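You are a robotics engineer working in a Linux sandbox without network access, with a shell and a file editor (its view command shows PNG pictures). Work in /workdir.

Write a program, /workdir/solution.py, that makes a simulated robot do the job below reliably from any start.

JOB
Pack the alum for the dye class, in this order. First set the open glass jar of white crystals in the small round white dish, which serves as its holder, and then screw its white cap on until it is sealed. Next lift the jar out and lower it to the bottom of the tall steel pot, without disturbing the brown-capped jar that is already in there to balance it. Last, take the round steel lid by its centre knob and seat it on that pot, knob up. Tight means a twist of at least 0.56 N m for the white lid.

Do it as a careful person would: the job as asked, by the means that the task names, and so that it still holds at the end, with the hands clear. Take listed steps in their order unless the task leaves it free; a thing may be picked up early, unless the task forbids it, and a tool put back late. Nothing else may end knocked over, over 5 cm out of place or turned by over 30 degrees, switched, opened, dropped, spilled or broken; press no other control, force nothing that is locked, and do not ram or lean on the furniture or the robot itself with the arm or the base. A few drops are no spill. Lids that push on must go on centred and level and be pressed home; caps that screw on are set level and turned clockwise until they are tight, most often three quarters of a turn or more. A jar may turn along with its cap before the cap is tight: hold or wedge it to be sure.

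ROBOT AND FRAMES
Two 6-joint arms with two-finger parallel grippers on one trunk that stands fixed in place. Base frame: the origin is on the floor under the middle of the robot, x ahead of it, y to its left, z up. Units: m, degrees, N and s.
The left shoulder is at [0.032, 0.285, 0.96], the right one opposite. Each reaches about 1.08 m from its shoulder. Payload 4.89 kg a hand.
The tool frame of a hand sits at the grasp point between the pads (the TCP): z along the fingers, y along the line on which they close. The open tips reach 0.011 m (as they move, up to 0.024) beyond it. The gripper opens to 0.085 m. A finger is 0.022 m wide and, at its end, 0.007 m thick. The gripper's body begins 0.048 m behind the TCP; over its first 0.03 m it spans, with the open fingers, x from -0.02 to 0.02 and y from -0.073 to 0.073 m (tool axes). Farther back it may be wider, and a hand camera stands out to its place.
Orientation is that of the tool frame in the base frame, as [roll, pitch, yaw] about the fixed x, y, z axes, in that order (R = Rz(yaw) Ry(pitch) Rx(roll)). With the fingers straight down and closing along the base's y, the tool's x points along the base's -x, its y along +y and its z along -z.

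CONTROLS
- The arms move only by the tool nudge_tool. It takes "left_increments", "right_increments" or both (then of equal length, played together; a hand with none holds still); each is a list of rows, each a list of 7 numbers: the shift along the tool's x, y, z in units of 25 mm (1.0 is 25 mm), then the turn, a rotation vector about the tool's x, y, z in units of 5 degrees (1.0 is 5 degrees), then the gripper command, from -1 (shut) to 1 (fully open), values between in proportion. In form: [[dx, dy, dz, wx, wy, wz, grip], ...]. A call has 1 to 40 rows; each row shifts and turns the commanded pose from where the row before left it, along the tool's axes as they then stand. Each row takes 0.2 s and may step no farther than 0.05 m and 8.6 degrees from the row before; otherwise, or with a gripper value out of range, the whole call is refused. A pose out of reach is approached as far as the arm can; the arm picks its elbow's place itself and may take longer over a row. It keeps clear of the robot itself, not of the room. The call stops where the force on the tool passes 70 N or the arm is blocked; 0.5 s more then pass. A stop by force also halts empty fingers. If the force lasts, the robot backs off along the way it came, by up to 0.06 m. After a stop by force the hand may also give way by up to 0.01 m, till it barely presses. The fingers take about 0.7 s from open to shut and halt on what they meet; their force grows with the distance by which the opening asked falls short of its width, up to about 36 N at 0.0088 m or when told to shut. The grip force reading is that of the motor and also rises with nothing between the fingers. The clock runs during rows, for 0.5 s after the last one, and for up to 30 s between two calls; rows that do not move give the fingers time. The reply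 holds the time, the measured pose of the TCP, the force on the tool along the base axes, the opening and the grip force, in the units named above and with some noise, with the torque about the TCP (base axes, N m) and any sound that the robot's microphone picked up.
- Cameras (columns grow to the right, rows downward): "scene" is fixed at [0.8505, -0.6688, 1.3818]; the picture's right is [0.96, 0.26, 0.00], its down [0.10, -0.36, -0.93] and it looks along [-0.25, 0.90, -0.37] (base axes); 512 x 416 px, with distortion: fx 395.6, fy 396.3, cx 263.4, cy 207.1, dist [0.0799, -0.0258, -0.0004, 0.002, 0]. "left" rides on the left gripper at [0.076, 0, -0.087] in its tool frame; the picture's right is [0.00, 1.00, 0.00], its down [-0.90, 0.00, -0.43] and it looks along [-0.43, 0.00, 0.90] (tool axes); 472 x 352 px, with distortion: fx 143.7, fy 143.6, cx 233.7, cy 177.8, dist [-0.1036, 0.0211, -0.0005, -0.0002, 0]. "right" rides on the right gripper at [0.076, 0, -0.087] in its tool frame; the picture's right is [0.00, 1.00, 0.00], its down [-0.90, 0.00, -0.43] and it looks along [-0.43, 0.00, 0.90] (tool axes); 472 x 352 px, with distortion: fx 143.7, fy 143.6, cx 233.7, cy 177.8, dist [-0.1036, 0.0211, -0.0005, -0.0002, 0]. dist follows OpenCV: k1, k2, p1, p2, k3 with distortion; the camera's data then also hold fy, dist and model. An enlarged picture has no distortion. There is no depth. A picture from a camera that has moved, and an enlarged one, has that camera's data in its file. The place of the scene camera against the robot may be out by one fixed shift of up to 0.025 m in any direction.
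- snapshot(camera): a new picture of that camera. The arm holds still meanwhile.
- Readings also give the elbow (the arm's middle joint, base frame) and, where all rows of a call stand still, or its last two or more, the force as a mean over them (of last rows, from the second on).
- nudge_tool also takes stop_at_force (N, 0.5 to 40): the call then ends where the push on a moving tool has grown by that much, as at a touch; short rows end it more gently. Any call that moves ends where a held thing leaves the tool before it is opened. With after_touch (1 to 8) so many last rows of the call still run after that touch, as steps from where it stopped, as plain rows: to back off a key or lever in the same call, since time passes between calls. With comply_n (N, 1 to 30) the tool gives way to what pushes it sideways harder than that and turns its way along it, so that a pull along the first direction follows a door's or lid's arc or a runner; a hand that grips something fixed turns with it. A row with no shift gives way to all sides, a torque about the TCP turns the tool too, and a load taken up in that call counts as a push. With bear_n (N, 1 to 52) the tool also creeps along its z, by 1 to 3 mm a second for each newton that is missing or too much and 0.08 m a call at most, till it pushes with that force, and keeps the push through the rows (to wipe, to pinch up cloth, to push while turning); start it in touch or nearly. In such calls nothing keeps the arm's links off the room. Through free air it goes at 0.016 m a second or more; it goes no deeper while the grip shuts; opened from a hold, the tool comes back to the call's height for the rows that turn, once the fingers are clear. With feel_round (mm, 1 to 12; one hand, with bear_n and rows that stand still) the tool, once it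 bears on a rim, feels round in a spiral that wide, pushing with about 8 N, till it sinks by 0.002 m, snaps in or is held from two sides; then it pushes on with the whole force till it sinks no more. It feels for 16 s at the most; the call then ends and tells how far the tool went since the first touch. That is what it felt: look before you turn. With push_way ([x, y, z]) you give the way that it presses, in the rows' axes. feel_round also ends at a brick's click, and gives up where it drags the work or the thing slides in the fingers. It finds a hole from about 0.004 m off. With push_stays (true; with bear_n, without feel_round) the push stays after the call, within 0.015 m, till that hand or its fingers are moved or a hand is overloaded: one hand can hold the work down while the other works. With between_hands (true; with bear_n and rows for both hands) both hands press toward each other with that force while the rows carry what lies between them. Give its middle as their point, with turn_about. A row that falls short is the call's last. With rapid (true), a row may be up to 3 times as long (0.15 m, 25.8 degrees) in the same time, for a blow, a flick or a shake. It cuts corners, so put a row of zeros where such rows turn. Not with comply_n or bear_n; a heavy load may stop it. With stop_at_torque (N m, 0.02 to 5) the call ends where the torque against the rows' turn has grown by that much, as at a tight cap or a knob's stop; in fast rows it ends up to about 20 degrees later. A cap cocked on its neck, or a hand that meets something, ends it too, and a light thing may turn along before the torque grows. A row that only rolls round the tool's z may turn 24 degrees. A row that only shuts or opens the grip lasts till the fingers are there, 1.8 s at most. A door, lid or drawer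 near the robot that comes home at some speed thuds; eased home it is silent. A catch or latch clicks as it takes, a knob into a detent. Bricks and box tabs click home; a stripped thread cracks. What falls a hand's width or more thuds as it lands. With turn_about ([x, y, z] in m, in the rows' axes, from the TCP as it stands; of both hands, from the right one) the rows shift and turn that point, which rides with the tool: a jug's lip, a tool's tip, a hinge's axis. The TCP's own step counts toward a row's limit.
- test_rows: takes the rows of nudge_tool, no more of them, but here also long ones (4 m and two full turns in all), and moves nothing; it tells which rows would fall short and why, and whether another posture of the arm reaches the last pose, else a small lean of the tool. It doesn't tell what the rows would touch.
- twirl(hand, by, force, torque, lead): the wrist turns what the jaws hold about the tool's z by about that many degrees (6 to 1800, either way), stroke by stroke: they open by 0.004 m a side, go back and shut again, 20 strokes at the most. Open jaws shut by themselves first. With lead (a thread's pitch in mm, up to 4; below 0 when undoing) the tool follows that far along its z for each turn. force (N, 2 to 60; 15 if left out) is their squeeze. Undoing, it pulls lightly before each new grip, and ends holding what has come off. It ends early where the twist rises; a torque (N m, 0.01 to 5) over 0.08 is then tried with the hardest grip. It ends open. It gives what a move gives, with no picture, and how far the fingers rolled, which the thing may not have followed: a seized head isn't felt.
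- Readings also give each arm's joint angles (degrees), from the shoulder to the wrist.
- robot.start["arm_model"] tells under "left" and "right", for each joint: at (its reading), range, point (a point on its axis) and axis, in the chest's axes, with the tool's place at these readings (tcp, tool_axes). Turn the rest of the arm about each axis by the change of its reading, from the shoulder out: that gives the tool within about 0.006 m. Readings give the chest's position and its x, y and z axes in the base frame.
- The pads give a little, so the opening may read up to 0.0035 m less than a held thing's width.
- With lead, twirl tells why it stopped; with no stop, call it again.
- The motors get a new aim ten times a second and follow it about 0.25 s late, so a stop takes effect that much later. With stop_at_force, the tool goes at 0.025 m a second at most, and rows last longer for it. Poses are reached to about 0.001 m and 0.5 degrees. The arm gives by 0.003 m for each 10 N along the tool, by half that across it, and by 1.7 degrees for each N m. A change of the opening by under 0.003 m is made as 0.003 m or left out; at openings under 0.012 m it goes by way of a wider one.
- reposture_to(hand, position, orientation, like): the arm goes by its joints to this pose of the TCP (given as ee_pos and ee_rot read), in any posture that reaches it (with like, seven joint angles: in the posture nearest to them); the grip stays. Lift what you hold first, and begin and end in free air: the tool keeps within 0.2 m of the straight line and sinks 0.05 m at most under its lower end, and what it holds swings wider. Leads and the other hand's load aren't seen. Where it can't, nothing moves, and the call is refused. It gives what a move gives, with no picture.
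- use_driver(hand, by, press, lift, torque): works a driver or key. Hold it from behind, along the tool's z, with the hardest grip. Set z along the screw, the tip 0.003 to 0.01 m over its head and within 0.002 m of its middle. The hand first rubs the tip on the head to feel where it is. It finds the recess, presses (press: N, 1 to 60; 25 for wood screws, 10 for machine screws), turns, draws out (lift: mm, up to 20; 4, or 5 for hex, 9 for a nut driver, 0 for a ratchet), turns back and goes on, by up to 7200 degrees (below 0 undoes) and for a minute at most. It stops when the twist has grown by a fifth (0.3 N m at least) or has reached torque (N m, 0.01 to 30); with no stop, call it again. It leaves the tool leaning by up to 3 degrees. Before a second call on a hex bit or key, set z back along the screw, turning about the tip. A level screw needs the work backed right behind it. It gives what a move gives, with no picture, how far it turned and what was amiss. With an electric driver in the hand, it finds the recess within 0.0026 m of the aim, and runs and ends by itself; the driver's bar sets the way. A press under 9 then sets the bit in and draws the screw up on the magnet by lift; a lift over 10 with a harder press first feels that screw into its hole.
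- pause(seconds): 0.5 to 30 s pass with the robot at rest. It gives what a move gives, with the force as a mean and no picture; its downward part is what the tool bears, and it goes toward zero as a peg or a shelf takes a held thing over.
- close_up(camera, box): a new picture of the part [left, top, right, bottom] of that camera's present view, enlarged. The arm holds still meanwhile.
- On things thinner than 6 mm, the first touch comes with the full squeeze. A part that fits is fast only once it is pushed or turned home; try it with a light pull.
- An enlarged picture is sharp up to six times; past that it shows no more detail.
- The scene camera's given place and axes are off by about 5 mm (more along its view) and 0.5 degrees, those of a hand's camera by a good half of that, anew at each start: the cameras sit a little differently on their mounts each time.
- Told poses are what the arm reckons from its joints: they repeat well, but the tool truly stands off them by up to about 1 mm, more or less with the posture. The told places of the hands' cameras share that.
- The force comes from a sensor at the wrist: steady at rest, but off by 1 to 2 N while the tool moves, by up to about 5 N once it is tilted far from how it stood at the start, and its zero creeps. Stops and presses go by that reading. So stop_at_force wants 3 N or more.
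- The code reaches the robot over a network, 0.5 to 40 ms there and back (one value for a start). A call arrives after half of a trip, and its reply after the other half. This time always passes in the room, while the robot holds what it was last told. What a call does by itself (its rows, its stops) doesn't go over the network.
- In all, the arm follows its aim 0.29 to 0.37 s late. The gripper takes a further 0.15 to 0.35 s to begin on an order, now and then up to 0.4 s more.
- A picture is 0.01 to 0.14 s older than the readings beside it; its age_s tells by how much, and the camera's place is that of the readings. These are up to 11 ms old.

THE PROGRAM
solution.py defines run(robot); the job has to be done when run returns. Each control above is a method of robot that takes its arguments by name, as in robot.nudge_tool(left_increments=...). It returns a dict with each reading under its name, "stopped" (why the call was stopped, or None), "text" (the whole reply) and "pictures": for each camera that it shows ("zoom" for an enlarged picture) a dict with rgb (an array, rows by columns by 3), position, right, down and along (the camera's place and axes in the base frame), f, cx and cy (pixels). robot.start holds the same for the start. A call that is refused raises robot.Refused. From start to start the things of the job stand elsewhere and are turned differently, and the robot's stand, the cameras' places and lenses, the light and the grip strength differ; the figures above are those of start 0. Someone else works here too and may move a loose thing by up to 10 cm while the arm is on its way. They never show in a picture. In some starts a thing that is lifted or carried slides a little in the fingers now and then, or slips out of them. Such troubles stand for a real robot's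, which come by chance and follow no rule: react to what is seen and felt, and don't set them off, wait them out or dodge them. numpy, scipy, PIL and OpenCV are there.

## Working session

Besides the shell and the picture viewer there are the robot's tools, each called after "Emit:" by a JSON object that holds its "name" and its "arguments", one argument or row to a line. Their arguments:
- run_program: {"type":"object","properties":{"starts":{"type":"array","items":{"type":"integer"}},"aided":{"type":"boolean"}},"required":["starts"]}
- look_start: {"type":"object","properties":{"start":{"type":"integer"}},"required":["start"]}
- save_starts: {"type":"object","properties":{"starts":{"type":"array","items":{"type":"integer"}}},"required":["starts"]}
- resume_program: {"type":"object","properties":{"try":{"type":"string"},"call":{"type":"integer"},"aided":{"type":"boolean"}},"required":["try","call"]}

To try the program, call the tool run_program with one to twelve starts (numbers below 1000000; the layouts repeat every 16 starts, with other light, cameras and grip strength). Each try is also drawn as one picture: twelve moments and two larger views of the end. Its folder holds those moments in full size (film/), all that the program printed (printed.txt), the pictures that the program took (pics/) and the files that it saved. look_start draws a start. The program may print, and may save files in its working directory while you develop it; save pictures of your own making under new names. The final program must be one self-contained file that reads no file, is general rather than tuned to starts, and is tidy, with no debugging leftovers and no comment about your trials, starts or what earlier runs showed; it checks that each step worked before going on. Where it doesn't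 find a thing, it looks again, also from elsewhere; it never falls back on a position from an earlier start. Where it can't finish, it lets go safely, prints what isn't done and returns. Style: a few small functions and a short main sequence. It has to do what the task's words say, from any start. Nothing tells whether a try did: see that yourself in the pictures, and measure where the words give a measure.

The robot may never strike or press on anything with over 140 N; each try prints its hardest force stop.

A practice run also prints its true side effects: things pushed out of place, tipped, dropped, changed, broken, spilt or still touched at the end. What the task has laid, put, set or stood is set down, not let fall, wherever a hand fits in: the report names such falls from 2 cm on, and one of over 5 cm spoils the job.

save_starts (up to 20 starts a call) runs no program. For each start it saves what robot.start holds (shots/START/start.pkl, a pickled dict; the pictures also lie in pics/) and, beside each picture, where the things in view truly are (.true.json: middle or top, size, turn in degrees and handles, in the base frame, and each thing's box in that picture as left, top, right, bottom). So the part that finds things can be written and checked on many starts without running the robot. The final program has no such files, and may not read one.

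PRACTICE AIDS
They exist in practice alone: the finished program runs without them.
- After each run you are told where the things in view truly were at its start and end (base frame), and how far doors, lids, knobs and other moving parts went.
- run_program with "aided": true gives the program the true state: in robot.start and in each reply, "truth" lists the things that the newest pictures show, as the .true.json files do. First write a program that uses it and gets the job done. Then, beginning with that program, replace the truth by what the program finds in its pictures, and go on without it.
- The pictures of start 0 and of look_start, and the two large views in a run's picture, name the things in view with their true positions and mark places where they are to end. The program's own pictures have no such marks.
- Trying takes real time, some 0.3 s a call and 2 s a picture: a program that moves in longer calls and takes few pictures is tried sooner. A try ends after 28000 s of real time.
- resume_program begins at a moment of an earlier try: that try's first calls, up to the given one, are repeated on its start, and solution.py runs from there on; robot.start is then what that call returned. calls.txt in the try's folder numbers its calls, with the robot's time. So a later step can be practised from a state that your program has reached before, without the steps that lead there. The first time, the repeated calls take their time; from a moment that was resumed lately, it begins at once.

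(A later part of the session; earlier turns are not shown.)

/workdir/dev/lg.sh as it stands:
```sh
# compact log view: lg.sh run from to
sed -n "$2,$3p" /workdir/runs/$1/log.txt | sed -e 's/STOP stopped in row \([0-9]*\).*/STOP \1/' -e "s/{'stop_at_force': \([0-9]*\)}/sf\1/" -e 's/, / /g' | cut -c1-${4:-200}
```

Emit:
{"name": "run_program", "arguments": {
  "starts": [6,15,2,9,10,11],
  "aided": true
}}

```text
start 6: the program ran to its end; ended at 416 s after 226 calls; force stops 0; side effects: none; picture: runs/015_start6/film.png
truly, at the start (base frame, m): alum jar middle [0.672, -0.163, 0.909], turned 99.0 degrees; weighing dish top [0.737, -0.043, 0.868], turned 65.0 degrees; mordant pot middle [0.937, -0.08, 0.956], turned -91.0 degrees; stock pot lid middle [0.869, 0.27, 0.89], turned -61.0 degrees
truly, at the end (base frame, m): alum jar middle [0.967, -0.125, 0.914], turned 80.0 degrees; weighing dish top [0.737, -0.043, 0.868], turned 65.0 degrees; mordant pot middle [0.937, -0.08, 0.956], turned -91.0 degrees; stock pot lid middle [0.937, -0.08, 1.074], turned -82.0 degrees
truly, parts that move: woad dye bottle pump slides from 0 (shut) to 13 (open) mm: -0 at the start, -0 to -0 on the way, -0 at the end; dye bench second drawer slides from 0 (shut) to 340 (open) mm: 0 at the start, 0 to 0 on the way, 0 at the end; weld dye bottle pump slides from 0 (shut) to 13 (open) mm: -0 at the start, -0 to -0 on the way, -0 at the end; kitchen scale tare button slides from 0 (shut) to 2 (open) mm: -0 at the start, -0 to -0 on the way, -0 at the end; dye bench third drawer slides from 0 (shut) to 340 (open) mm: 0 at the start, 0 to 0 on the way, 0 at the end; small spray bottle trigger turns from 0 (shut) to 20 (open) degrees: -0 at the start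, -0 to -0 on the way, -0 at the end; right hot plate heat dial turns from 210 (shut) to 0 (open) degrees: 210 at the start, 210 to 210 on the way, 210 at the end; madder dye bottle pump slides from 0 (shut) to 13 (open) mm: -0 at the start, -0 to -0 on the way, -0 at the end
The alum is packed.

start 15: the program ran to its end; ended at 416 s after 218 calls; force stops 0; side effects: none; picture: runs/015_start15/film.png
truly, at the start (base frame, m): alum jar middle [0.753, -0.181, 0.909], turned 142.0 degrees; weighing dish top [0.724, -0.048, 0.868], turned 90.0 degrees; mordant pot middle [0.937, -0.08, 0.956], turned -91.0 degrees; stock pot lid middle [0.788, 0.244, 0.89], turned 9.0 degrees
truly, at the end (base frame, m): weighing dish top [0.724, -0.048, 0.868], turned 90.0 degrees; mordant pot middle [0.937, -0.08, 0.956], turned -91.0 degrees; stock pot lid middle [0.937, -0.08, 1.074], turned -10.0 degrees
truly, parts that move: woad dye bottle pump slides from 0 (shut) to 13 (open) mm: -0 at the start, -0 to -0 on the way, -0 at the end; dye bench second drawer slides from 0 (shut) to 340 (open) mm: 0 at the start, 0 to 0 on the way, 0 at the end; kitchen scale tare button slides from 0 (shut) to 2 (open) mm: -0 at the start, -0 to -0 on the way, -0 at the end; dye bench third drawer slides from 0 (shut) to 340 (open) mm: 0 at the start, 0 to 0 on the way, 0 at the end; weld dye bottle pump slides from 0 (shut) to 13 (open) mm: -0 at the start, -0 to -0 on the way, -0 at the end; small spray bottle trigger turns from 0 (shut) to 20 (open) degrees: -0 at the start, -0 to -0 on the way, -0 at the end; right hot plate heat dial turns from 210 (shut) to 0 (open) degrees: 210 at the start, 210 to 210 on the way, 210 at the end; madder dye bottle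 pump slides from 0 (shut) to 13 (open) mm: -0 at the start, -0 to -0 on the way, -0 at the end
The alum is packed.

start 2: the program ran to its end; ended at 428 s after 217 calls; force stops 0; side effects: none; picture: runs/015_start2/film.png
truly, at the start (base frame, m): alum jar middle [0.596, -0.204, 0.909], turned -177.0 degrees; weighing dish top [0.618, -0.096, 0.868], turned 0.0 degrees; mordant pot middle [0.887, -0.13, 0.956], turned -91.0 degrees; stock pot lid middle [0.758, 0.259, 0.89], turned 31.0 degrees
truly, at the end (base frame, m): alum jar middle [0.917, -0.166, 0.914], turned 105.0 degrees; weighing dish top [0.618, -0.096, 0.868], turned 0.0 degrees; mordant pot middle [0.887, -0.13, 0.956], turned -91.0 degrees; stock pot lid middle [0.887, -0.129, 1.074], turned 8.0 degrees; kitchen scale tare button middle [0.684, -0.555, 0.879], slid to -0.0 (shut 0.0, open 0.002); tongs middle [0.665, 0.654, 0.875], turned -90.0 degrees
truly, parts that move: right hot plate heat dial turns from 210 (shut) to 0 (open) degrees: 210 at the start, 210 to 210 on the way, 210 at the end; woad dye bottle pump slides from 0 (shut) to 13 (open) mm: -0 at the start, -0 to -0 on the way, -0 at the end; weld dye bottle pump slides from 0 (shut) to 13 (open) mm: -0 at the start, -0 to -0 on the way, -0 at the end; kitchen scale tare button slides from 0 (shut) to 2 (open) mm: -0 at the start, -0 to -0 on the way, -0 at the end; dye bench second drawer slides from 0 (shut) to 340 (open) mm: 0 at the start, 0 to 0 on the way, 0 at the end; dye bench third drawer slides from 0 (shut) to 340 (open) mm: 0 at the start, 0 to 0 on the way, 0 at the end; small spray bottle trigger turns from 0 (shut) to 20 (open) degrees: -0 at the start, -0 to -0 on the way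, -0 at the end; madder dye bottle pump slides from 0 (shut) to 13 (open) mm: -0 at the start, -0 to -0 on the way, -0 at the end
The alum is packed.

start 9: the program ran to its end; ended at 454 s after 233 calls; force stops 0; side effects: none; picture: runs/015_start9/film.png
truly, at the start (base frame, m): alum jar middle [0.714, -0.174, 0.909], turned -14.0 degrees; weighing dish top [0.61, -0.046, 0.868], turned 102.0 degrees; mordant pot middle [0.887, -0.13, 0.956], turned -91.0 degrees; stock pot lid middle [0.796, 0.22, 0.89], turned -127.0 degrees
truly, at the end (base frame, m): weighing dish top [0.609, -0.047, 0.868], turned 102.0 degrees; mordant pot middle [0.887, -0.13, 0.956], turned -91.0 degrees; stock pot lid middle [0.887, -0.131, 1.074], turned -148.0 degrees; tongs middle [0.665, 0.654, 0.875], turned -90.0 degrees; right hot plate heat dial middle [0.773, 0.565, 0.903], turned to 210.0 degrees (shut 210.0, open 0.0)
truly, parts that move: woad dye bottle pump slides from 0 (shut) to 13 (open) mm: -0 at the start, -0 to -0 on the way, -0 at the end; weld dye bottle pump slides from 0 (shut) to 13 (open) mm: -0 at the start, -0 to -0 on the way, -0 at the end; right hot plate heat dial turns from 210 (shut) to 0 (open) degrees: 210 at the start, 210 to 210 on the way, 210 at the end; dye bench second drawer slides from 0 (shut) to 340 (open) mm: 0 at the start, 0 to 0 on the way, 0 at the end; kitchen scale tare button slides from 0 (shut) to 2 (open) mm: -0 at the start, -0 to -0 on the way, -0 at the end; dye bench third drawer slides from 0 (shut) to 340 (open) mm: 0 at the start, 0 to 0 on the way, 0 at the end; small spray bottle trigger turns from 0 (shut) to 20 (open) degrees: -0 at the start, -0 to -0 on the way, -0 at the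 end; madder dye bottle pump slides from 0 (shut) to 13 (open) mm: -0 at the start, -0 to -0 on the way, -0 at the end
Setback in seating the lid on the pot: the steel lid is no longer where it was
The alum is packed.

start 10: the program ran to its end; ended at 605 s after 297 calls; force stops 0; side effects: none; picture: runs/015_start10/film.png
truly, at the start (base frame, m): alum jar middle [0.624, -0.074, 0.909], turned -110.0 degrees; weighing dish top [0.618, 0.045, 0.868], turned -154.0 degrees; mordant pot middle [0.887, 0.02, 0.956], turned -91.0 degrees; stock pot lid middle [0.818, 0.418, 0.89], turned -176.0 degrees
truly, at the end (base frame, m): alum jar middle [0.91, -0.018, 0.914], turned -131.0 degrees; weighing dish top [0.618, 0.044, 0.868], turned -154.0 degrees; mordant pot middle [0.887, 0.02, 0.956], turned -91.0 degrees; stock pot lid middle [0.887, 0.019, 1.074], turned 153.0 degrees; sponge middle [0.7, -0.61, 0.876]; kitchen scale middle [0.77, -0.35, 0.869], turned -90.0 degrees
truly, parts that move: woad dye bottle pump slides from 0 (shut) to 13 (open) mm: -0 at the start, -0 to -0 on the way, -0 at the end; dye bench second drawer slides from 0 (shut) to 340 (open) mm: 0 at the start, 0 to 0 on the way, 0 at the end; dye bench third drawer slides from 0 (shut) to 340 (open) mm: 0 at the start, 0 to 0 on the way, 0 at the end; weld dye bottle pump slides from 0 (shut) to 13 (open) mm: -0 at the start, -0 to -0 on the way, -0 at the end; small spray bottle trigger turns from 0 (shut) to 20 (open) degrees: -0 at the start, -0 to -0 on the way, -0 at the end; madder dye bottle pump slides from 0 (shut) to 13 (open) mm: -0 at the start, -0 to -0 on the way, -0 at the end; right hot plate heat dial turns from 210 (shut) to 0 (open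) degrees: 210 at the start, 210 to 210 on the way, 210 at the end; dye bench first drawer slides from 0 (shut) to 340 (open) mm: 0 at the start, 0 to 0 on the way, 0 at the end
Setback in lowering the jar into the pot: the left hand was stopped: stopped in row 14 (left hand): the held thing left the tool; the commanded pose is now the measured one
Setback in seating the lid on the pot: the steel lid is no longer where it was
Setback in seating the lid on the pot: the left hand was stopped: stopped in row 8 (left hand): the held thing left the tool; the commanded pose is now the measured one
Setback in seating the lid on the pot: the steel lid has slid in the fingers
The alum is packed.

start 11: the program ran to its end; ended at 414 s after 212 calls; force stops 0; side effects: none; picture: runs/015_start11/film.png
truly, at the start (base frame, m): alum jar middle [0.676, -0.074, 0.909], turned 69.0 degrees; weighing dish top [0.688, 0.132, 0.868], turned 13.0 degrees; mordant pot middle [0.937, 0.02, 0.956], turned -91.0 degrees; stock pot lid middle [0.811, 0.397, 0.89], turned 43.0 degrees
truly, at the end (base frame, m): alum jar middle [0.947, -0.017, 0.914], turned 60.0 degrees; weighing dish top [0.688, 0.132, 0.868], turned 13.0 degrees; mordant pot middle [0.937, 0.02, 0.956], turned -91.0 degrees; stock pot lid middle [0.937, 0.02, 1.074], turned 18.0 degrees
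truly, parts that move: woad dye bottle pump slides from 0 (shut) to 13 (open) mm: -0 at the start, -0 to -0 on the way, -0 at the end; dye bench second drawer slides from 0 (shut) to 340 (open) mm: 0 at the start, 0 to 0 on the way, 0 at the end; dye bench third drawer slides from 0 (shut) to 340 (open) mm: 0 at the start, 0 to 0 on the way, 0 at the end; weld dye bottle pump slides from 0 (shut) to 13 (open) mm: -0 at the start, -0 to -0 on the way, -0 at the end; small spray bottle trigger turns from 0 (shut) to 20 (open) degrees: -0 at the start, -0 to -0 on the way, -0 at the end; madder dye bottle pump slides from 0 (shut) to 13 (open) mm: -0 at the start, -0 to -0 on the way, -0 at the end; right hot plate heat dial turns from 210 (shut) to 0 (open) degrees: 210 at the start, 210 to 210 on the way, 210 at the end; dye bench first drawer slides from 0 (shut) to 340 (open) mm: 0 at the start, 0 to 0 on the way, 0 at the end
The alum is packed.
```

```bash
cd /workdir; grep -c . runs/015*/log.txt; grep -n "leant\|hardest" runs/015*/log.txt | cut -c1-300; grep -n "=====\|PRINT" runs/015_start10/log.txt | cut -c1-200
```

```text
runs/015_start10/log.txt:342
runs/015_start11/log.txt:243
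runs/015_start15/log.txt:250
runs/015_start2/log.txt:248
runs/015_start6/log.txt:257
runs/015_start9/log.txt:265
1:   0.0 ===== finding the things
32:  70.1 ===== setting the jar in the dish
68: 113.2 ===== setting the cap on the jar
100: 154.5 ===== screwing the cap tight
161: 259.1 ===== lowering the jar into the pot
183: 296.9 PRINT Setback in lowering the jar into the pot: the left hand was stopped: stopped in row 14 (left hand): the held thing left the tool; the commanded pose is now the measured one
225: 383.1 ===== seating the lid on the pot
236: 403.7 PRINT Setback in seating the lid on the pot: the steel lid is no longer where it was
262: 448.9 PRINT Setback in seating the lid on the pot: the left hand was stopped: stopped in row 8 (left hand): the held thing left the tool; the commanded pose is now the measured one
291: 504.4 PRINT Setback in seating the lid on the pot: the steel lid has slid in the fingers
338: 599.5 PRINT The alum is packed.
339: 599.5 ===== drawing back
341: 604.2 ===== drawing back
```

View /workdir/runs/015_start10/film.png

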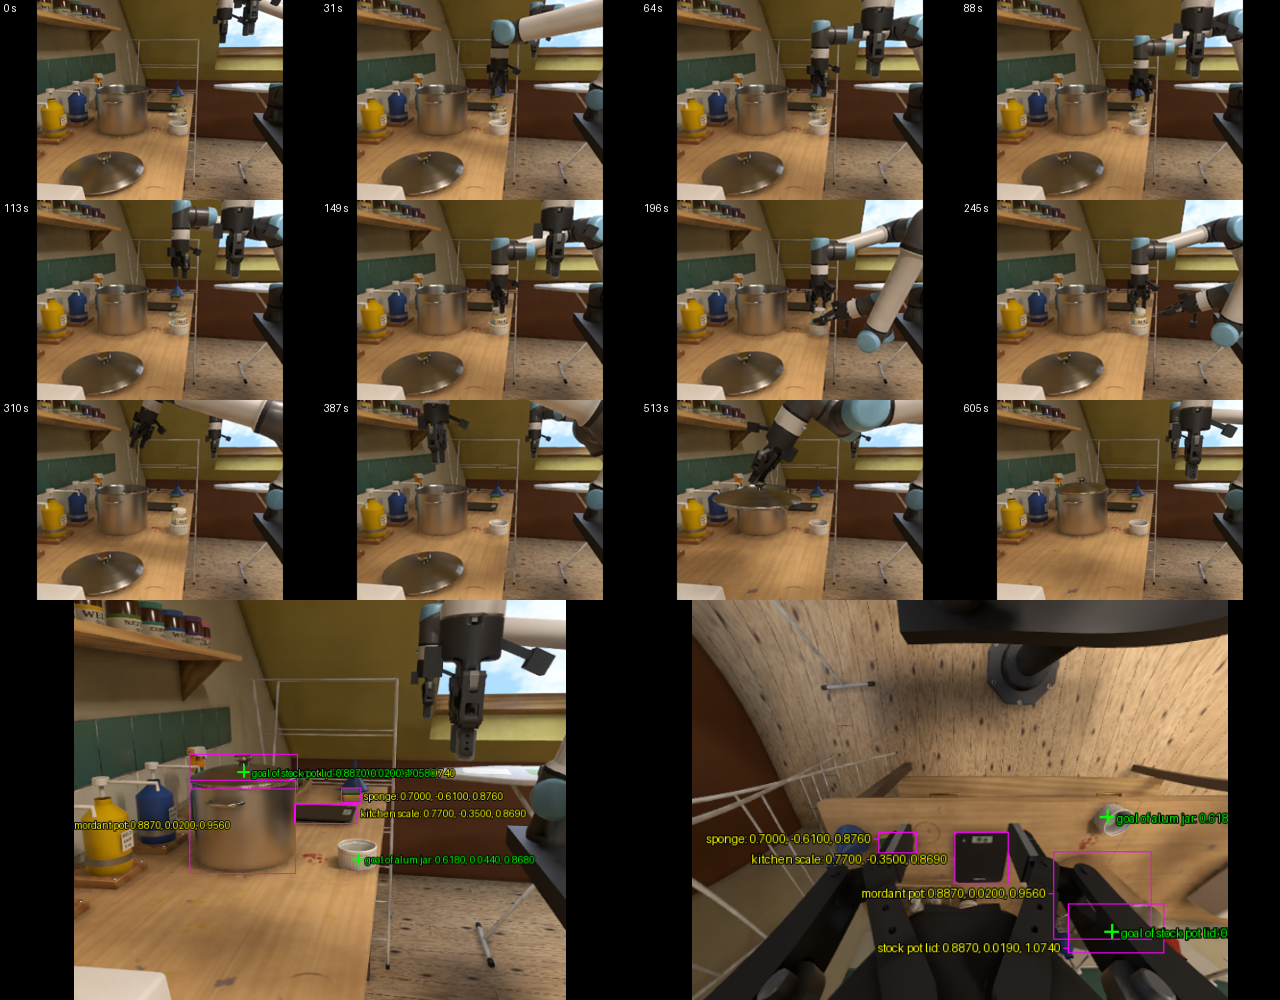

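```bash
cd /workdir; sh dev/lg.sh 015_start10 161 342 190
```

```text
 259.1 ===== lowering the jar into the pot
 261.8 #143 R 10  [0.8011 -0.0088 1.2512] [179.9 25.0 -159.9] F [1.1 -1.4 1.0] Tz 0.12 w 0.074 q 26.0 -0.2  
 261.8    fit #144 pot* free score 0.72 share 0.99 [0.8874 0.0205 0.8603] err [0.4 0.5 0.3] tilt 0
 263.2 #145 R 3  [0.791 -0.0145 1.2496] [179.9 20.0 -160.2] F [0.5 0.2 1.5] Tz 0.02 w 0.074 q 16.7 0.0  
 263.2    wide #146 brown-capped jar [(0.72 [0.892 0.079 0.86]) (0.27 [0.839 -0.023 0.86]) (0.26 [0.827 0.005 0.86])]
 263.2    fit #147 brown-capped jar free score 0.71 share 0.90 [0.8889 0.0782 0.862 ] err [-3.1 -0.8  2. ] tilt 0
 266.0 #148 R 10  [0.6171 0.0472 1.1373] [-180.0 -0.2 -150.9] F [-0.8 1.7 1.0] Tz 0.01 w 0.074 q 48.4 0.2  
 266.0    fit #149 closed jar free score 0.69 share 0.92 [0.6174 0.0473 0.8656] err [-0.6  1.3 -2.4] tilt 0
 266.0 == plan_into_pot -> ['left' [-42.2412 35.0 -180.0] [-77.3845 35.0 -180.0] [0.8874 -0.0245 0.8653]]
 271.3 #150 R 20  [0.4516 -0.4206 1.1816] [-179.9 0.2 -179.6] F [-0.5 1.3 1.0] Tz 0.03 w 0.074 q 98.3 -20.4  
 272.6 #151 L 1  [0.4509 0.42 1.1789] [-179.7 -0.3 179.9] F [0.0 0.6 -0.1] Tz -0.01 w 0.0724 q 98.5 -20.2  
 279.0 #152 L 29  [0.521 0.2456 1.0996] [-162.6 0.3 -111.2] F [-0.2 0.5 1.1] Tz -0.02 w 0.0724 q 112.1 71.7  
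 285.5 #153 L 29  [0.5895 0.0728 1.0204] [-179.8 -35.2 -42.4] F [0.7 0.5 0.8] Tz -0.07 w 0.0724 q 114.5 157.2  
 286.5 #154 L 2  [0.5896 0.0728 1.0151] [179.8 -34.9 -42.1] F [0.2 0.0 0.7] Tz -0.02 w 0.0724 q 114.7 157.2  
 286.5    fit #155 closed jar* free score 0.70 share 0.84 [0.618  0.0469 0.8673] err [-0.   0.9 -0.7] tilt 0
 287.7 #156 L 2  [0.5899 0.0719 1.016] [179.8 -34.9 -42.1] F [0.2 -0.2 1.0] Tz -0.01 w 0.0724 q 114.5 157.3  
 291.6 #157 L 16 sf5 [0.6158 0.0493 0.9673] [-179.8 -35.2 -42.4] F [0.0 0.2 0.4] Tz 0.0 w 0.0724 q 112.5 158.8  
 291.6    fit #158 closed jar* fixed score 0.62 share 0.97 [0.6186 0.0467 0.8673] err [ 0.6  0.7 -0.7] tilt 0
 293.7 #159 L 1  [0.6157 0.0494 0.9677] [-179.8 -35.2 -42.4] F [-0.1 0.0 0.3] Tz 0.02 w 0.0588 q 112.5 158.8  
 293.7    fit #160 closed jar* free score 0.58 share 0.93 [0.6187 0.0469 0.8664] err [ 0.7  0.9 -1.6] tilt 0
 293.7 == lift
 296.9 #161 L 27  [0.6158 0.0488 1.0685] [179.8 -35.0 -42.1] F [0.2 0.2 -0.1] Tz -0.04 w 0.0148 q 104.8 158.9 STOP 14
 296.9 PRINT Setback in lowering the jar into the pot: the left hand was stopped: stopped in row 14 (left hand): the held thing left the tool; the commanded pose is now the measured one
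 296.9 == let_go
 298.8 #162 L 1  [0.6158 0.0487 1.069] [179.8 -35.0 -42.1] F [0.6 0.3 -0.1] Tz -0.08 w 0.07 q 104.8 158.9  
 304.4 #163 L 25  [0.7072 0.0488 1.1588] [-150.1 0.0 -119.7] F [0.5 -0.2 0.4] Tz -0.02 w 0.07 q 77.9 79.3  
 310.1 #164 L 25  [0.7983 0.0473 1.2499] [-179.9 25.0 162.4] F [0.4 0.4 0.4] Tz -0.05 w 0.07 q 35.2 -0.2  
 310.1    fit #165 pot* free score 0.77 share 0.93 [0.8882 0.0206 0.8589] err [ 1.2  0.6 -1.1] tilt 0
 311.4 #166 L 3  [0.7906 0.0514 1.2479] [179.8 20.2 162.8] F [0.5 -0.2 1.0] Tz 0.0 w 0.07 q 28.4 0.2  
 311.4    wide #167 brown-capped jar [(0.69 [0.892 0.079 0.859]) (0.32 [0.826 0.037 0.859]) (0.27 [0.823 0.019 0.859])]
 311.4    fit #168 brown-capped jar free score 0.72 share 0.92 [0.8905 0.08   0.8587] err [-1.5  1.  -1.3] tilt 0
 314.0 #169 L 9  [0.6174 0.0469 1.1398] [-179.8 -0.3 157.7] F [-0.2 0.3 0.1] Tz 0.0 w 0.07 q 62.2 -0.1  
 314.0    fit #170 closed jar free score 0.67 share 0.93 [0.6166 0.0448 0.8658] err [-0.4  0.8 -2.2] tilt 0
 314.0 == plan_into_pot -> ['left' [-42.4736 30.0 -180.0] [-47.3657 30.0 -180.0] [0.9107 -0.0169 0.8639]]
 316.2 #171 L 1  [0.6175 0.0469 1.14] [-179.8 -0.3 157.7] F [-0.1 0.1 0.5] Tz 0.0 w 0.0732 q 62.1 -0.1  
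 322.0 #172 L 26  [0.6048 0.057 1.0788] [-164.7 0.3 -122.7] F [-0.3 -0.2 0.7] Tz 0.0 w 0.0732 q 89.7 78.5  
 327.9 #173 L 26  [0.5925 0.0669 1.0174] [179.8 -29.9 -42.4] F [0.3 0.3 1.0] Tz -0.03 w 0.0732 q 110.0 157.1  
 327.9    fit #174 closed jar* free score 0.62 share 0.74 [0.6164 0.0452 0.8697] err [-0.6  1.2  1.7] tilt 0
 329.0 #175 L 2  [0.5924 0.067 1.0214] [179.8 -29.9 -41.9] F [0.1 0.6 0.4] Tz -0.04 w 0.0732 q 109.7 157.7  
 332.9 #176 L 16 sf5 [0.6141 0.0476 0.9697] [-179.7 -30.2 -42.7] F [-0.1 0.7 1.5] Tz -0.03 w 0.0732 q 109.1 158.3  
 332.9    fit #177 closed jar* fixed score 0.54 share 0.53 [0.6173 0.0431 0.8697] err [ 0.3 -0.9  1.7] tilt 0
 335.5 #178 L 1  [0.6139 0.0475 0.9699] [-179.7 -30.2 -42.7] F [-0.4 0.3 1.6] Tz -0.02 w 0.0584 q 109.1 158.3  
 335.5    fit #179 closed jar* free score 0.48 share 0.78 [0.6174 0.0443 0.8668] err [ 0.4  0.3 -1.2] tilt 0
 335.5 == lift
 341.6 #180 L 27  [0.6156 0.0468 1.1753] [179.9 -29.9 -42.5] F [0.3 0.3 -1.9] Tz -0.05 w 0.0584 q 88.7 158.4  
 341.6    fit #181 closed jar* free score 0.63 share 0.76 [0.619  0.0434 1.0724] err [ 1.   0.4 -0.6] tilt 1
 346.1 #182 L 19  [0.8481 0.0424 1.1743] [180.0 -30.2 -47.2] F [0.0 0.5 -1.6] Tz -0.03 w 0.0584 q 42.4 148.7  
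 346.1    fit #183 closed jar* free score 0.54 share 0.78 [0.8513 0.0388 1.0716] err [ 1.3  0.8 -0.4] tilt 1
 346.1    fit #184 pot* fixed score 0.58 share 0.80 [0.8881 0.0206 0.8589] err [ 1.1  0.6 -1.1] tilt 0
 353.4 #185 L 31 sf6 [0.9076 -0.0139 1.0885] [180.0 -30.1 -47.7] F [0.0 0.2 -1.6] Tz -0.02 w 0.0584 q 26.5 150.9  
 353.4    fit #186 closed jar* free score 0.64 share 0.83 [ 0.9109 -0.0174  0.986 ] err [ 0.9  0.6 -1. ] tilt 1
 360.1 #187 L 29 sf6 [0.9069 -0.0133 0.9787] [179.9 -29.6 -47.2] F [-0.2 0.0 -1.0] Tz 0.02 w 0.0584 q 42.1 151.4  
 361.1 #188 L 2 sf6 [0.9069 -0.0134 0.9783] [-179.9 -30.3 -47.3] F [-0.1 0.3 -1.4] Tz 0.0 w 0.0584 q 43.1 151.4  
 362.2 #189 L 2 sf6 [0.9081 -0.0137 0.9786] [179.9 -29.5 -47.2] F [-0.3 0.1 -0.8] Tz 0.01 w 0.0584 q 41.6 151.4  
 362.2    fit #190 closed jar* free score 0.63 share 0.82 [ 0.9111 -0.0168  0.8751] err [ 1.1  1.2 -0.9] tilt 1
 365.4 #191 L 16 sf5 [0.9077 -0.0136 0.9668] [-179.8 -30.2 -47.3] F [0.3 -0.1 1.3] Tz -0.02 w 0.0584 q 44.0 151.4 STOP 13
 365.4 == lower -> -0.0004849086440792405
 365.4 == release
 366.6 #192 L 1  [0.9077 -0.0135 0.9667] [-179.8 -30.2 -47.8] F [0.4 0.2 0.8] Tz -0.03 w 0.0724 q 43.8 150.9  
 368.5 #193 L 6  [0.9079 -0.0135 1.0036] [-179.8 -30.2 -47.3] F [-0.4 0.4 0.8] Tz -0.03 w 0.0724 q 40.3 151.4  
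 371.7 #194 L 13  [0.9078 -0.0132 1.0989] [179.7 -30.0 -47.1] F [0.4 0.4 0.8] Tz -0.06 w 0.0724 q 23.5 151.4  
 377.4 #195 L 25  [0.8825 -0.0055 1.1119] [-155.1 -0.2 -123.1] F [0.3 -0.1 0.8] Tz 0.0 w 0.0724 q 27.0 75.6  
 383.1 #196 L 25  [0.8572 0.0017 1.1244] [179.9 20.1 160.7] F [0.7 0.0 0.9] Tz -0.03 w 0.0724 q 24.9 -0.2  
 383.1    fit #197 closed jar free score 0.47 share 0.93 [ 0.9131 -0.017   0.8593] err [ 3.1  1.  -5.7] tilt 0
 383.1 ===== seating the lid on the pot
 386.8 #198 L 15  [0.7799 0.35 1.2089] [179.8 0.0 -175.0] F [0.1 0.3 0.6] Tz -0.01 w 0.0724 q 32.7 -0.1  
 386.8    wide #199 steel lid [(0.72 [0.816 0.418 0.86]) (0.15 [0.884 0.532 0.86]) (0.14 [0.696 0.2 0.86])]
 386.8    fit #200 steel lid* free score 0.72 share 0.88 [0.8176 0.4188 0.859 ] err [-0.4  0.8 -1. ] tilt 0
 390.2 #201 L 13  [0.8003 0.0487 1.249] [-179.9 25.0 162.5] F [0.0 0.0 0.7] Tz -0.02 w 0.0724 q 35.1 -0.2  
 390.2    fit #202 pot* free score 0.79 share 0.93 [0.8879 0.0206 0.8592] err [ 0.9  0.6 -0.8] tilt 0
 391.9 #203 L 1  [0.8003 0.0487 1.2488] [-179.9 25.0 162.5] F [0.2 0.3 0.6] Tz -0.04 w 0.0692 q 35.2 -0.2  
 397.2 #204 L 23  [0.785 0.2383 1.1345] [-149.8 -0.2 -103.5] F [0.1 0.4 1.1] Tz -0.03 w 0.0692 q 81.0 79.9  
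 402.4 #205 L 23  [0.7726 0.4267 1.0205] [-179.8 -34.9 -10.2] F [0.2 -0.1 1.0] Tz -0.01 w 0.0692 q 101.2 157.7  
 403.7 #206 L 3  [0.7718 0.4264 0.9792] [-179.7 -34.9 -9.7] F [0.5 -0.2 1.5] Tz 0.0 w 0.0692 q 104.1 158.2  
 403.7    fit #207 steel lid* free score 0.34 share 0.38 [0.7975 0.421  0.8554] err [10.5 -1.  -4.6] tilt 0
 403.7 PRINT Setback in seating the lid on the pot: the steel lid is no longer where it was
 403.7 == let_go
 406.0 #208 L 8  [0.7381 0.4328 1.0279] [179.7 -35.1 -9.9] F [0.7 -0.1 0.5] Tz -0.03 w 0.0692 q 106.5 156.3  
 412.1 #209 L 27  [0.7773 0.4251 1.0833] [-162.4 0.0 -90.0] F [0.7 -0.2 0.2] Tz -0.01 w 0.0692 q 80.2 78.1  
 418.1 #210 L 27  [0.8178 0.4195 1.1362] [-179.8 -0.2 -169.5] F [-0.2 0.1 0.0] Tz -0.02 w 0.0692 q 38.9 0.3  
 418.1    wide #212 steel lid [(0.71 [0.762 0.425 0.859]) (0.16 [0.862 0.529 0.859]) (0.12 [0.918 0.415 0.859])]
 418.1    fit #213 steel lid* free score 0.70 share 0.92 [0.7633 0.426  0.8601] err [-0.7  0.   0.1] tilt 0
 422.3 #214 L 16  [0.7975 0.0478 1.2467] [179.7 25.0 162.4] F [0.3 0.6 1.0] Tz -0.06 w 0.0692 q 36.4 0.0  
 422.3    fit #215 pot* free score 0.78 share 0.91 [0.888  0.0205 0.8592] err [ 1.   0.5 -0.8] tilt 0
 423.4 #216 L 1  [0.7976 0.0479 1.2469] [179.7 25.0 162.4] F [-0.2 0.2 1.0] Tz -0.03 w 0.0692 q 36.4 0.0  
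 428.6 #217 L 23  [0.7574 0.24 1.1338] [-150.3 0.0 -103.0] F [0.6 0.3 1.3] Tz -0.04 w 0.0692 q 85.5 80.3  
 433.9 #218 L 23  [0.7182 0.4328 1.0193] [-179.9 -35.3 -8.7] F [0.6 0.1 1.4] Tz -0.04 w 0.0692 q 110.7 157.2  
 435.1 #219 L 3  [0.7183 0.4326 0.9803] [179.9 -34.9 -8.6] F [0.1 0.1 1.6] Tz -0.02 w 0.0692 q 113.0 157.2  
 435.1    fit #220 steel lid* free score 0.63 share 0.89 [0.764  0.426  0.8605] err [-0.   0.   0.5] tilt 0
 436.3 #221 L 2  [0.7183 0.4327 0.9803] [179.9 -34.9 -8.6] F [0.2 -0.1 1.3] Tz -0.01 w 0.0692 q 113.0 157.2  
 440.8 #222 L 19 sf5 [0.7584 0.4268 0.9225] [-179.9 -35.3 -8.2] F [1.0 1.0 0.8] Tz -0.1 w 0.0692 q 109.5 159.4  
 440.8    fit #223 steel lid* fixed score 0.44 share 0.68 [0.7644 0.4262 0.8605] err [0.4 0.2 0.5] tilt 0
 442.9 #224 L 1  [0.7582 0.4269 0.9226] [-179.9 -35.3 -8.2] F [0.2 -0.2 1.2] Tz -0.14 w 0.0408 q 109.6 159.4  
 442.9    fit #225 steel lid* free score 0.40 share 0.79 [0.764  0.4259 0.861 ] err [-0.  -0.1  1. ] tilt 0
 442.9 == lift
 445.7 #226 L 10  [0.7593 0.4267 0.9921] [180.0 -34.8 -8.6] F [0.6 -0.2 -2.6] Tz -0.01 w 0.0408 q 105.5 158.9  
 445.7    fit #227 steel lid* free score 0.38 share 0.80 [0.7637 0.4258 0.9306] err [-0.3  0.8  1.6] tilt 0
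 446.8 #228 L 2  [0.7582 0.4278 0.991] [179.9 -34.8 -8.6] F [0.6 0.4 -2.3] Tz -0.05 w 0.0408 q 105.7 158.8  
 446.8    fit #229 steel lid* free score 0.38 share 0.78 [0.7626 0.4271 0.9294] err [-0.4  1.1  2.4] tilt 0
 446.8 == lift
 448.9 #230 L 20  [0.7585 0.4278 1.0327] [-179.8 -35.4 -8.3] F [0.9 0.1 0.6] Tz -0.04 w 0.0196 q 103.2 159.3 STOP 8
 448.9 PRINT Setback in seating the lid on the pot: the left hand was stopped: stopped in row 8 (left hand): the held thing left the tool; the commanded pose is now the measured one
 448.9 == let_go
 450.7 #231 L 1  [0.7585 0.4279 1.0327] [-179.8 -35.4 -8.3] F [0.6 0.1 0.6] Tz -0.04 w 0.07 q 103.2 159.3  
 456.8 #232 L 27  [0.7607 0.4266 1.0854] [-162.3 -0.2 -88.4] F [0.7 0.5 1.2] Tz -0.05 w 0.0704 q 83.1 79.3  
 462.8 #233 L 27  [0.7643 0.4264 1.1384] [-180.0 -0.1 -168.7] F [0.2 0.5 -0.1] Tz -0.02 w 0.07 q 54.6 -0.2  
 462.8    fit #234 steel lid* free score 0.71 share 0.86 [0.7572 0.4282 0.8596] err [ 0.2  0.2 -0.4] tilt 0
 466.7 #235 L 16  [0.8005 0.0479 1.2471] [179.8 24.9 162.8] F [0.1 0.2 1.0] Tz -0.03 w 0.07 q 35.1 0.3  
 466.7    fit #236 pot* free score 0.78 share 0.90 [0.8878 0.0203 0.859 ] err [ 0.8  0.3 -1. ] tilt 0
 467.8 #237 L 1  [0.8003 0.0479 1.2473] [179.8 24.9 162.8] F [0.3 0.1 1.0] Tz -0.02 w 0.07 q 35.1 0.3  
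 473.1 #238 L 23  [0.7565 0.2411 1.1335] [-149.9 -0.1 -103.0] F [0.2 0.3 1.4] Tz -0.04 w 0.07 q 86.1 80.2  
 478.3 #239 L 23  [0.7109 0.4357 1.0211] [-180.0 -35.0 -8.1] F [0.6 -0.3 1.1] Tz 0.01 w 0.07 q 111.4 157.2  
 479.6 #240 L 3  [0.7117 0.435 0.9794] [-179.9 -35.0 -8.2] F [0.2 0.2 1.2] Tz -0.04 w 0.07 q 114.2 157.3  
 479.6    fit #241 steel lid* free score 0.61 share 0.88 [0.7576 0.4282 0.8608] err [0.6 0.2 0.8] tilt 0
 480.7 #242 L 2  [0.7119 0.4339 0.9802] [-179.9 -35.0 -8.6] F [0.7 0.2 1.1] Tz -0.04 w 0.07 q 114.1 156.9  
 481.8 #243 L 2  [0.7118 0.435 0.9813] [-180.0 -35.0 -8.1] F [0.3 0.1 0.6] Tz -0.03 w 0.0704 q 114.1 157.3  
 486.3 #244 L 19 sf5 [0.752 0.4289 0.9237] [-179.9 -35.0 -8.1] F [0.3 0.3 1.3] Tz -0.04 w 0.07 q 110.4 159.1  
 486.3    fit #245 steel lid* fixed score 0.44 share 0.71 [0.7579 0.4281 0.8608] err [0.9 0.1 0.8] tilt 0
 488.4 #246 L 1  [0.7518 0.429 0.9238] [-179.9 -35.0 -8.2] F [-0.7 0.1 1.5] Tz -0.17 w 0.0408 q 110.4 159.1  
 488.4    fit #247 steel lid* free score 0.41 share 0.80 [0.7579 0.428  0.8607] err [0.9 0.  0.7] tilt 0
 488.4 == lift
 491.1 #248 L 10  [0.7521 0.4287 0.9922] [-179.9 -34.9 -8.6] F [0.3 0.2 -2.4] Tz -0.05 w 0.0408 q 106.7 158.5  
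 491.1    fit #249 steel lid* free score 0.38 share 0.80 [0.7578 0.4281 0.9293] err [-0.2  0.1  1.3] tilt 0
 492.3 #250 L 2  [0.7526 0.429 0.9933] [179.5 -35.0 -7.8] F [0.2 0.2 -2.7] Tz -0.05 w 0.0408 q 106.7 159.2  
 492.3    fit #251 steel lid* free score 0.37 share 0.84 [0.7583 0.4271 0.9306] err [0.3 0.1 2.6] tilt 1
 492.3 == lift
 497.0 #252 L 20  [0.7521 0.4292 1.1376] [180.0 -34.8 -8.1] F [0.6 0.2 -2.5] Tz -0.03 w 0.0408 q 94.0 159.0  
 497.0    fit #253 steel lid* free score 0.39 share 0.73 [0.7576 0.4285 1.0747] err [0.6 0.5 0.7] tilt 0
 504.4 #254 L 33  [0.8715 0.0229 1.1375] [-179.7 -35.1 -37.6] F [0.3 1.0 -2.6] Tz -0.09 w 0.0408 q 48.7 160.4  
 504.4    fit #255 steel lid* free score 0.23 share 0.56 [0.8745 0.0249 1.0755] err [-0.5  4.9  9.5] tilt 1
 504.4 PRINT Setback in seating the lid on the pot: the steel lid has slid in the fingers
 504.4 == let_go
 505.9 #256 L 4  [0.8714 0.0235 1.1675] [-179.7 -35.1 -37.6] F [0.1 0.8 -2.2] Tz -0.08 w 0.0408 q 44.0 160.4  
 513.2 #257 L 33  [0.7533 0.4293 1.1665] [179.9 -34.8 -8.5] F [1.2 0.2 -2.0] Tz -0.05 w 0.0404 q 90.3 158.6  
 517.0 #258 L 16  [0.7515 0.4289 0.9741] [179.9 -34.7 -8.0] F [0.2 0.4 -1.3] Tz -0.04 w 0.0404 q 107.9 159.1  
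 520.7 #259 L 22 sf5 [0.752 0.4289 0.9387] [-179.9 -35.1 -8.1] F [1.1 -1.0 -1.8] Tz 0.06 w 0.0404 q 109.9 159.1 STOP 16
 520.7 == release
 522.2 #260 L 1  [0.752 0.4288 0.9389] [-179.9 -35.1 -8.1] F [1.4 -0.3 1.1] Tz 0.0 w 0.0704 q 109.8 159.2  
 524.0 #261 L 6  [0.7521 0.4288 0.9706] [-179.9 -35.1 -8.6] F [0.4 0.2 0.3] Tz -0.05 w 0.0708 q 108.1 158.6  
 526.0 #262 L 7  [0.718 0.434 1.0199] [-179.9 -35.1 -8.1] F [1.5 0.8 1.2] Tz -0.1 w 0.0704 q 110.5 157.7  
 532.1 #263 L 27  [0.7378 0.4313 1.0875] [-162.6 -0.2 -88.5] F [0.3 0.5 0.4] Tz -0.03 w 0.0708 q 86.7 78.3  
 538.2 #264 L 27  [0.7584 0.428 1.1532] [-179.8 0.0 -168.2] F [0.2 0.2 -0.2] Tz -0.02 w 0.0704 q 53.7 0.0  
 538.2    fit #265 steel lid* free score 0.63 share 0.86 [0.7526 0.4294 0.8598] err [-0.4  0.4 -0.2] tilt 0
 542.1 #266 L 16  [0.7999 0.0481 1.2472] [179.7 25.0 162.6] F [0.2 0.1 0.7] Tz -0.01 w 0.0704 q 35.5 0.1  
 542.1    fit #267 pot* free score 0.79 share 0.91 [0.8879 0.0205 0.8592] err [ 0.9  0.5 -0.8] tilt 0
 543.3 #268 L 1  [0.7998 0.0481 1.2473] [179.8 25.0 162.6] F [-0.3 -0.1 1.1] Tz 0.01 w 0.0704 q 35.6 0.1  
 548.6 #269 L 23  [0.7526 0.2423 1.1341] [-149.9 0.0 -102.8] F [0.9 -0.5 1.5] Tz 0.01 w 0.0704 q 86.7 80.3  
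 553.9 #270 L 23  [0.7064 0.4355 1.0208] [-180.0 -34.9 -8.1] F [0.3 0.0 1.6] Tz -0.02 w 0.0704 q 112.2 157.1  
 555.1 #271 L 3  [0.7065 0.4357 0.9794] [180.0 -35.0 -8.2] F [0.5 -0.1 1.3] Tz -0.01 w 0.0704 q 115.0 157.0  
 555.1    fit #272 steel lid* free score 0.63 share 0.89 [0.7531 0.4292 0.8605] err [0.1 0.2 0.5] tilt 0
 556.2 #273 L 2  [0.7073 0.4357 0.9804] [180.0 -34.9 -7.7] F [0.4 0.0 1.3] Tz -0.03 w 0.0708 q 114.8 157.6  
 560.8 #274 L 19 sf5 [0.7478 0.4299 0.9228] [-180.0 -34.9 -8.1] F [0.4 0.2 1.7] Tz -0.03 w 0.0704 q 111.1 158.8  
 560.8    fit #275 steel lid* fixed score 0.44 share 0.72 [0.7536 0.4291 0.8605] err [0.6 0.1 0.5] tilt 0
 562.9 #276 L 1  [0.7476 0.4299 0.9228] [-180.0 -34.9 -8.2] F [0.5 0.6 1.1] Tz -0.14 w 0.0404 q 111.1 158.8  
 562.9    fit #277 steel lid* free score 0.41 share 0.77 [0.7529 0.4291 0.861 ] err [-0.1  0.1  1. ] tilt 0
 562.9 == lift
 565.6 #278 L 10  [0.7471 0.4298 0.9921] [-180.0 -34.9 -8.2] F [0.6 -0.1 -2.5] Tz -0.04 w 0.0404 q 107.6 158.8  
 565.6    fit #279 steel lid* free score 0.39 share 0.79 [0.7523 0.4291 0.9301] err [0.3 0.1 1.1] tilt 0
 566.8 #280 L 2  [0.7472 0.4299 0.992] [-179.8 -35.3 -7.8] F [0.8 0.0 -2.1] Tz -0.04 w 0.0404 q 107.9 159.3  
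 566.8    fit #281 steel lid* free score 0.39 share 0.79 [0.7536 0.4296 0.9304] err [0.6 0.6 2.4] tilt 0
 566.8 == lift
 571.5 #282 L 20  [0.7472 0.4306 1.1367] [180.0 -34.8 -8.1] F [0.4 0.4 -2.4] Tz -0.05 w 0.0404 q 94.8 158.7  
 571.5    fit #283 steel lid* free score 0.40 share 0.78 [0.7523 0.4298 1.0749] err [0.3 0.8 0.9] tilt 0
 579.0 #284 L 33  [0.8725 0.0234 1.138] [179.7 -35.2 -37.4] F [0.0 0.5 -2.0] Tz -0.06 w 0.0404 q 48.5 160.4  
 579.0    fit #285 steel lid* free score 0.32 share 0.72 [0.8767 0.0192 1.0767] err [0.7 0.2 1.7] tilt 0
 581.1 #286 L 7 sf6 [0.8777 0.0246 1.1182] [-179.8 -34.8 -37.6] F [0.7 0.3 -2.1] Tz -0.06 w 0.0404 q 49.5 160.1  
 581.1    fit #287 steel lid* free score 0.30 share 0.74 [0.8818 0.0219 1.0566] err [0.8 0.9 1.6] tilt 0
 582.4 #288 L 3 sf6 [0.8838 0.0231 1.1165] [179.7 -35.2 -36.9] F [-0.2 0.2 -1.8] Tz -0.02 w 0.0404 q 48.2 160.7  
 582.4    fit #289 steel lid* free score 0.31 share 0.74 [0.8881 0.0195 1.0548] err [1.1 0.5 1.8] tilt 0
 585.3 #290 L 16 sf5 [0.8836 0.0234 1.1071] [-179.9 -34.9 -37.6] F [0.9 0.0 -1.3] Tz -0.08 w 0.0404 q 49.2 160.1 STOP 11
 585.3 == lower -> 0.002206548999662994
 585.3 == release
 586.7 #291 L 1  [0.8835 0.0234 1.1071] [-179.5 -35.2 -37.8] F [0.9 -0.3 0.9] Tz -0.05 w 0.0708 q 49.7 160.0  
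 588.6 #292 L 6  [0.8837 0.0231 1.1385] [-179.9 -34.8 -37.6] F [0.5 0.1 0.8] Tz -0.06 w 0.0708 q 44.5 160.1  
 594.0 #293 L 24  [0.8315 0.0388 1.2189] [-150.0 -0.2 -117.0] F [1.3 0.0 0.1] Tz -0.07 w 0.0708 q 41.0 80.3  
 599.5 #294 L 24  [0.7785 0.0542 1.2981] [-180.0 25.0 162.6] F [0.3 -0.2 1.1] Tz -0.02 w 0.0708 q 28.2 0.0  
 599.5    fit #295 steel lid* free score 0.70 share 0.97 [0.8882 0.0202 1.0439] err [ 1.2  1.2 -0.1] tilt 0
 599.5 PRINT The alum is packed.
 599.5 ===== drawing back
 604.2 #296 L 20  [0.4516 0.4222 1.1806] [-179.8 0.0 179.6] F [0.6 0.4 -0.2] Tz -0.02 w 0.0708 q 98.3 -20.9  
 604.2 ===== drawing back
 605.3 #297 R 2  [0.4507 -0.4202 1.1802] [-179.9 0.2 179.8] F [-0.2 0.6 1.0] Tz 0.03 w 0.074 q 98.6 -19.9  
```

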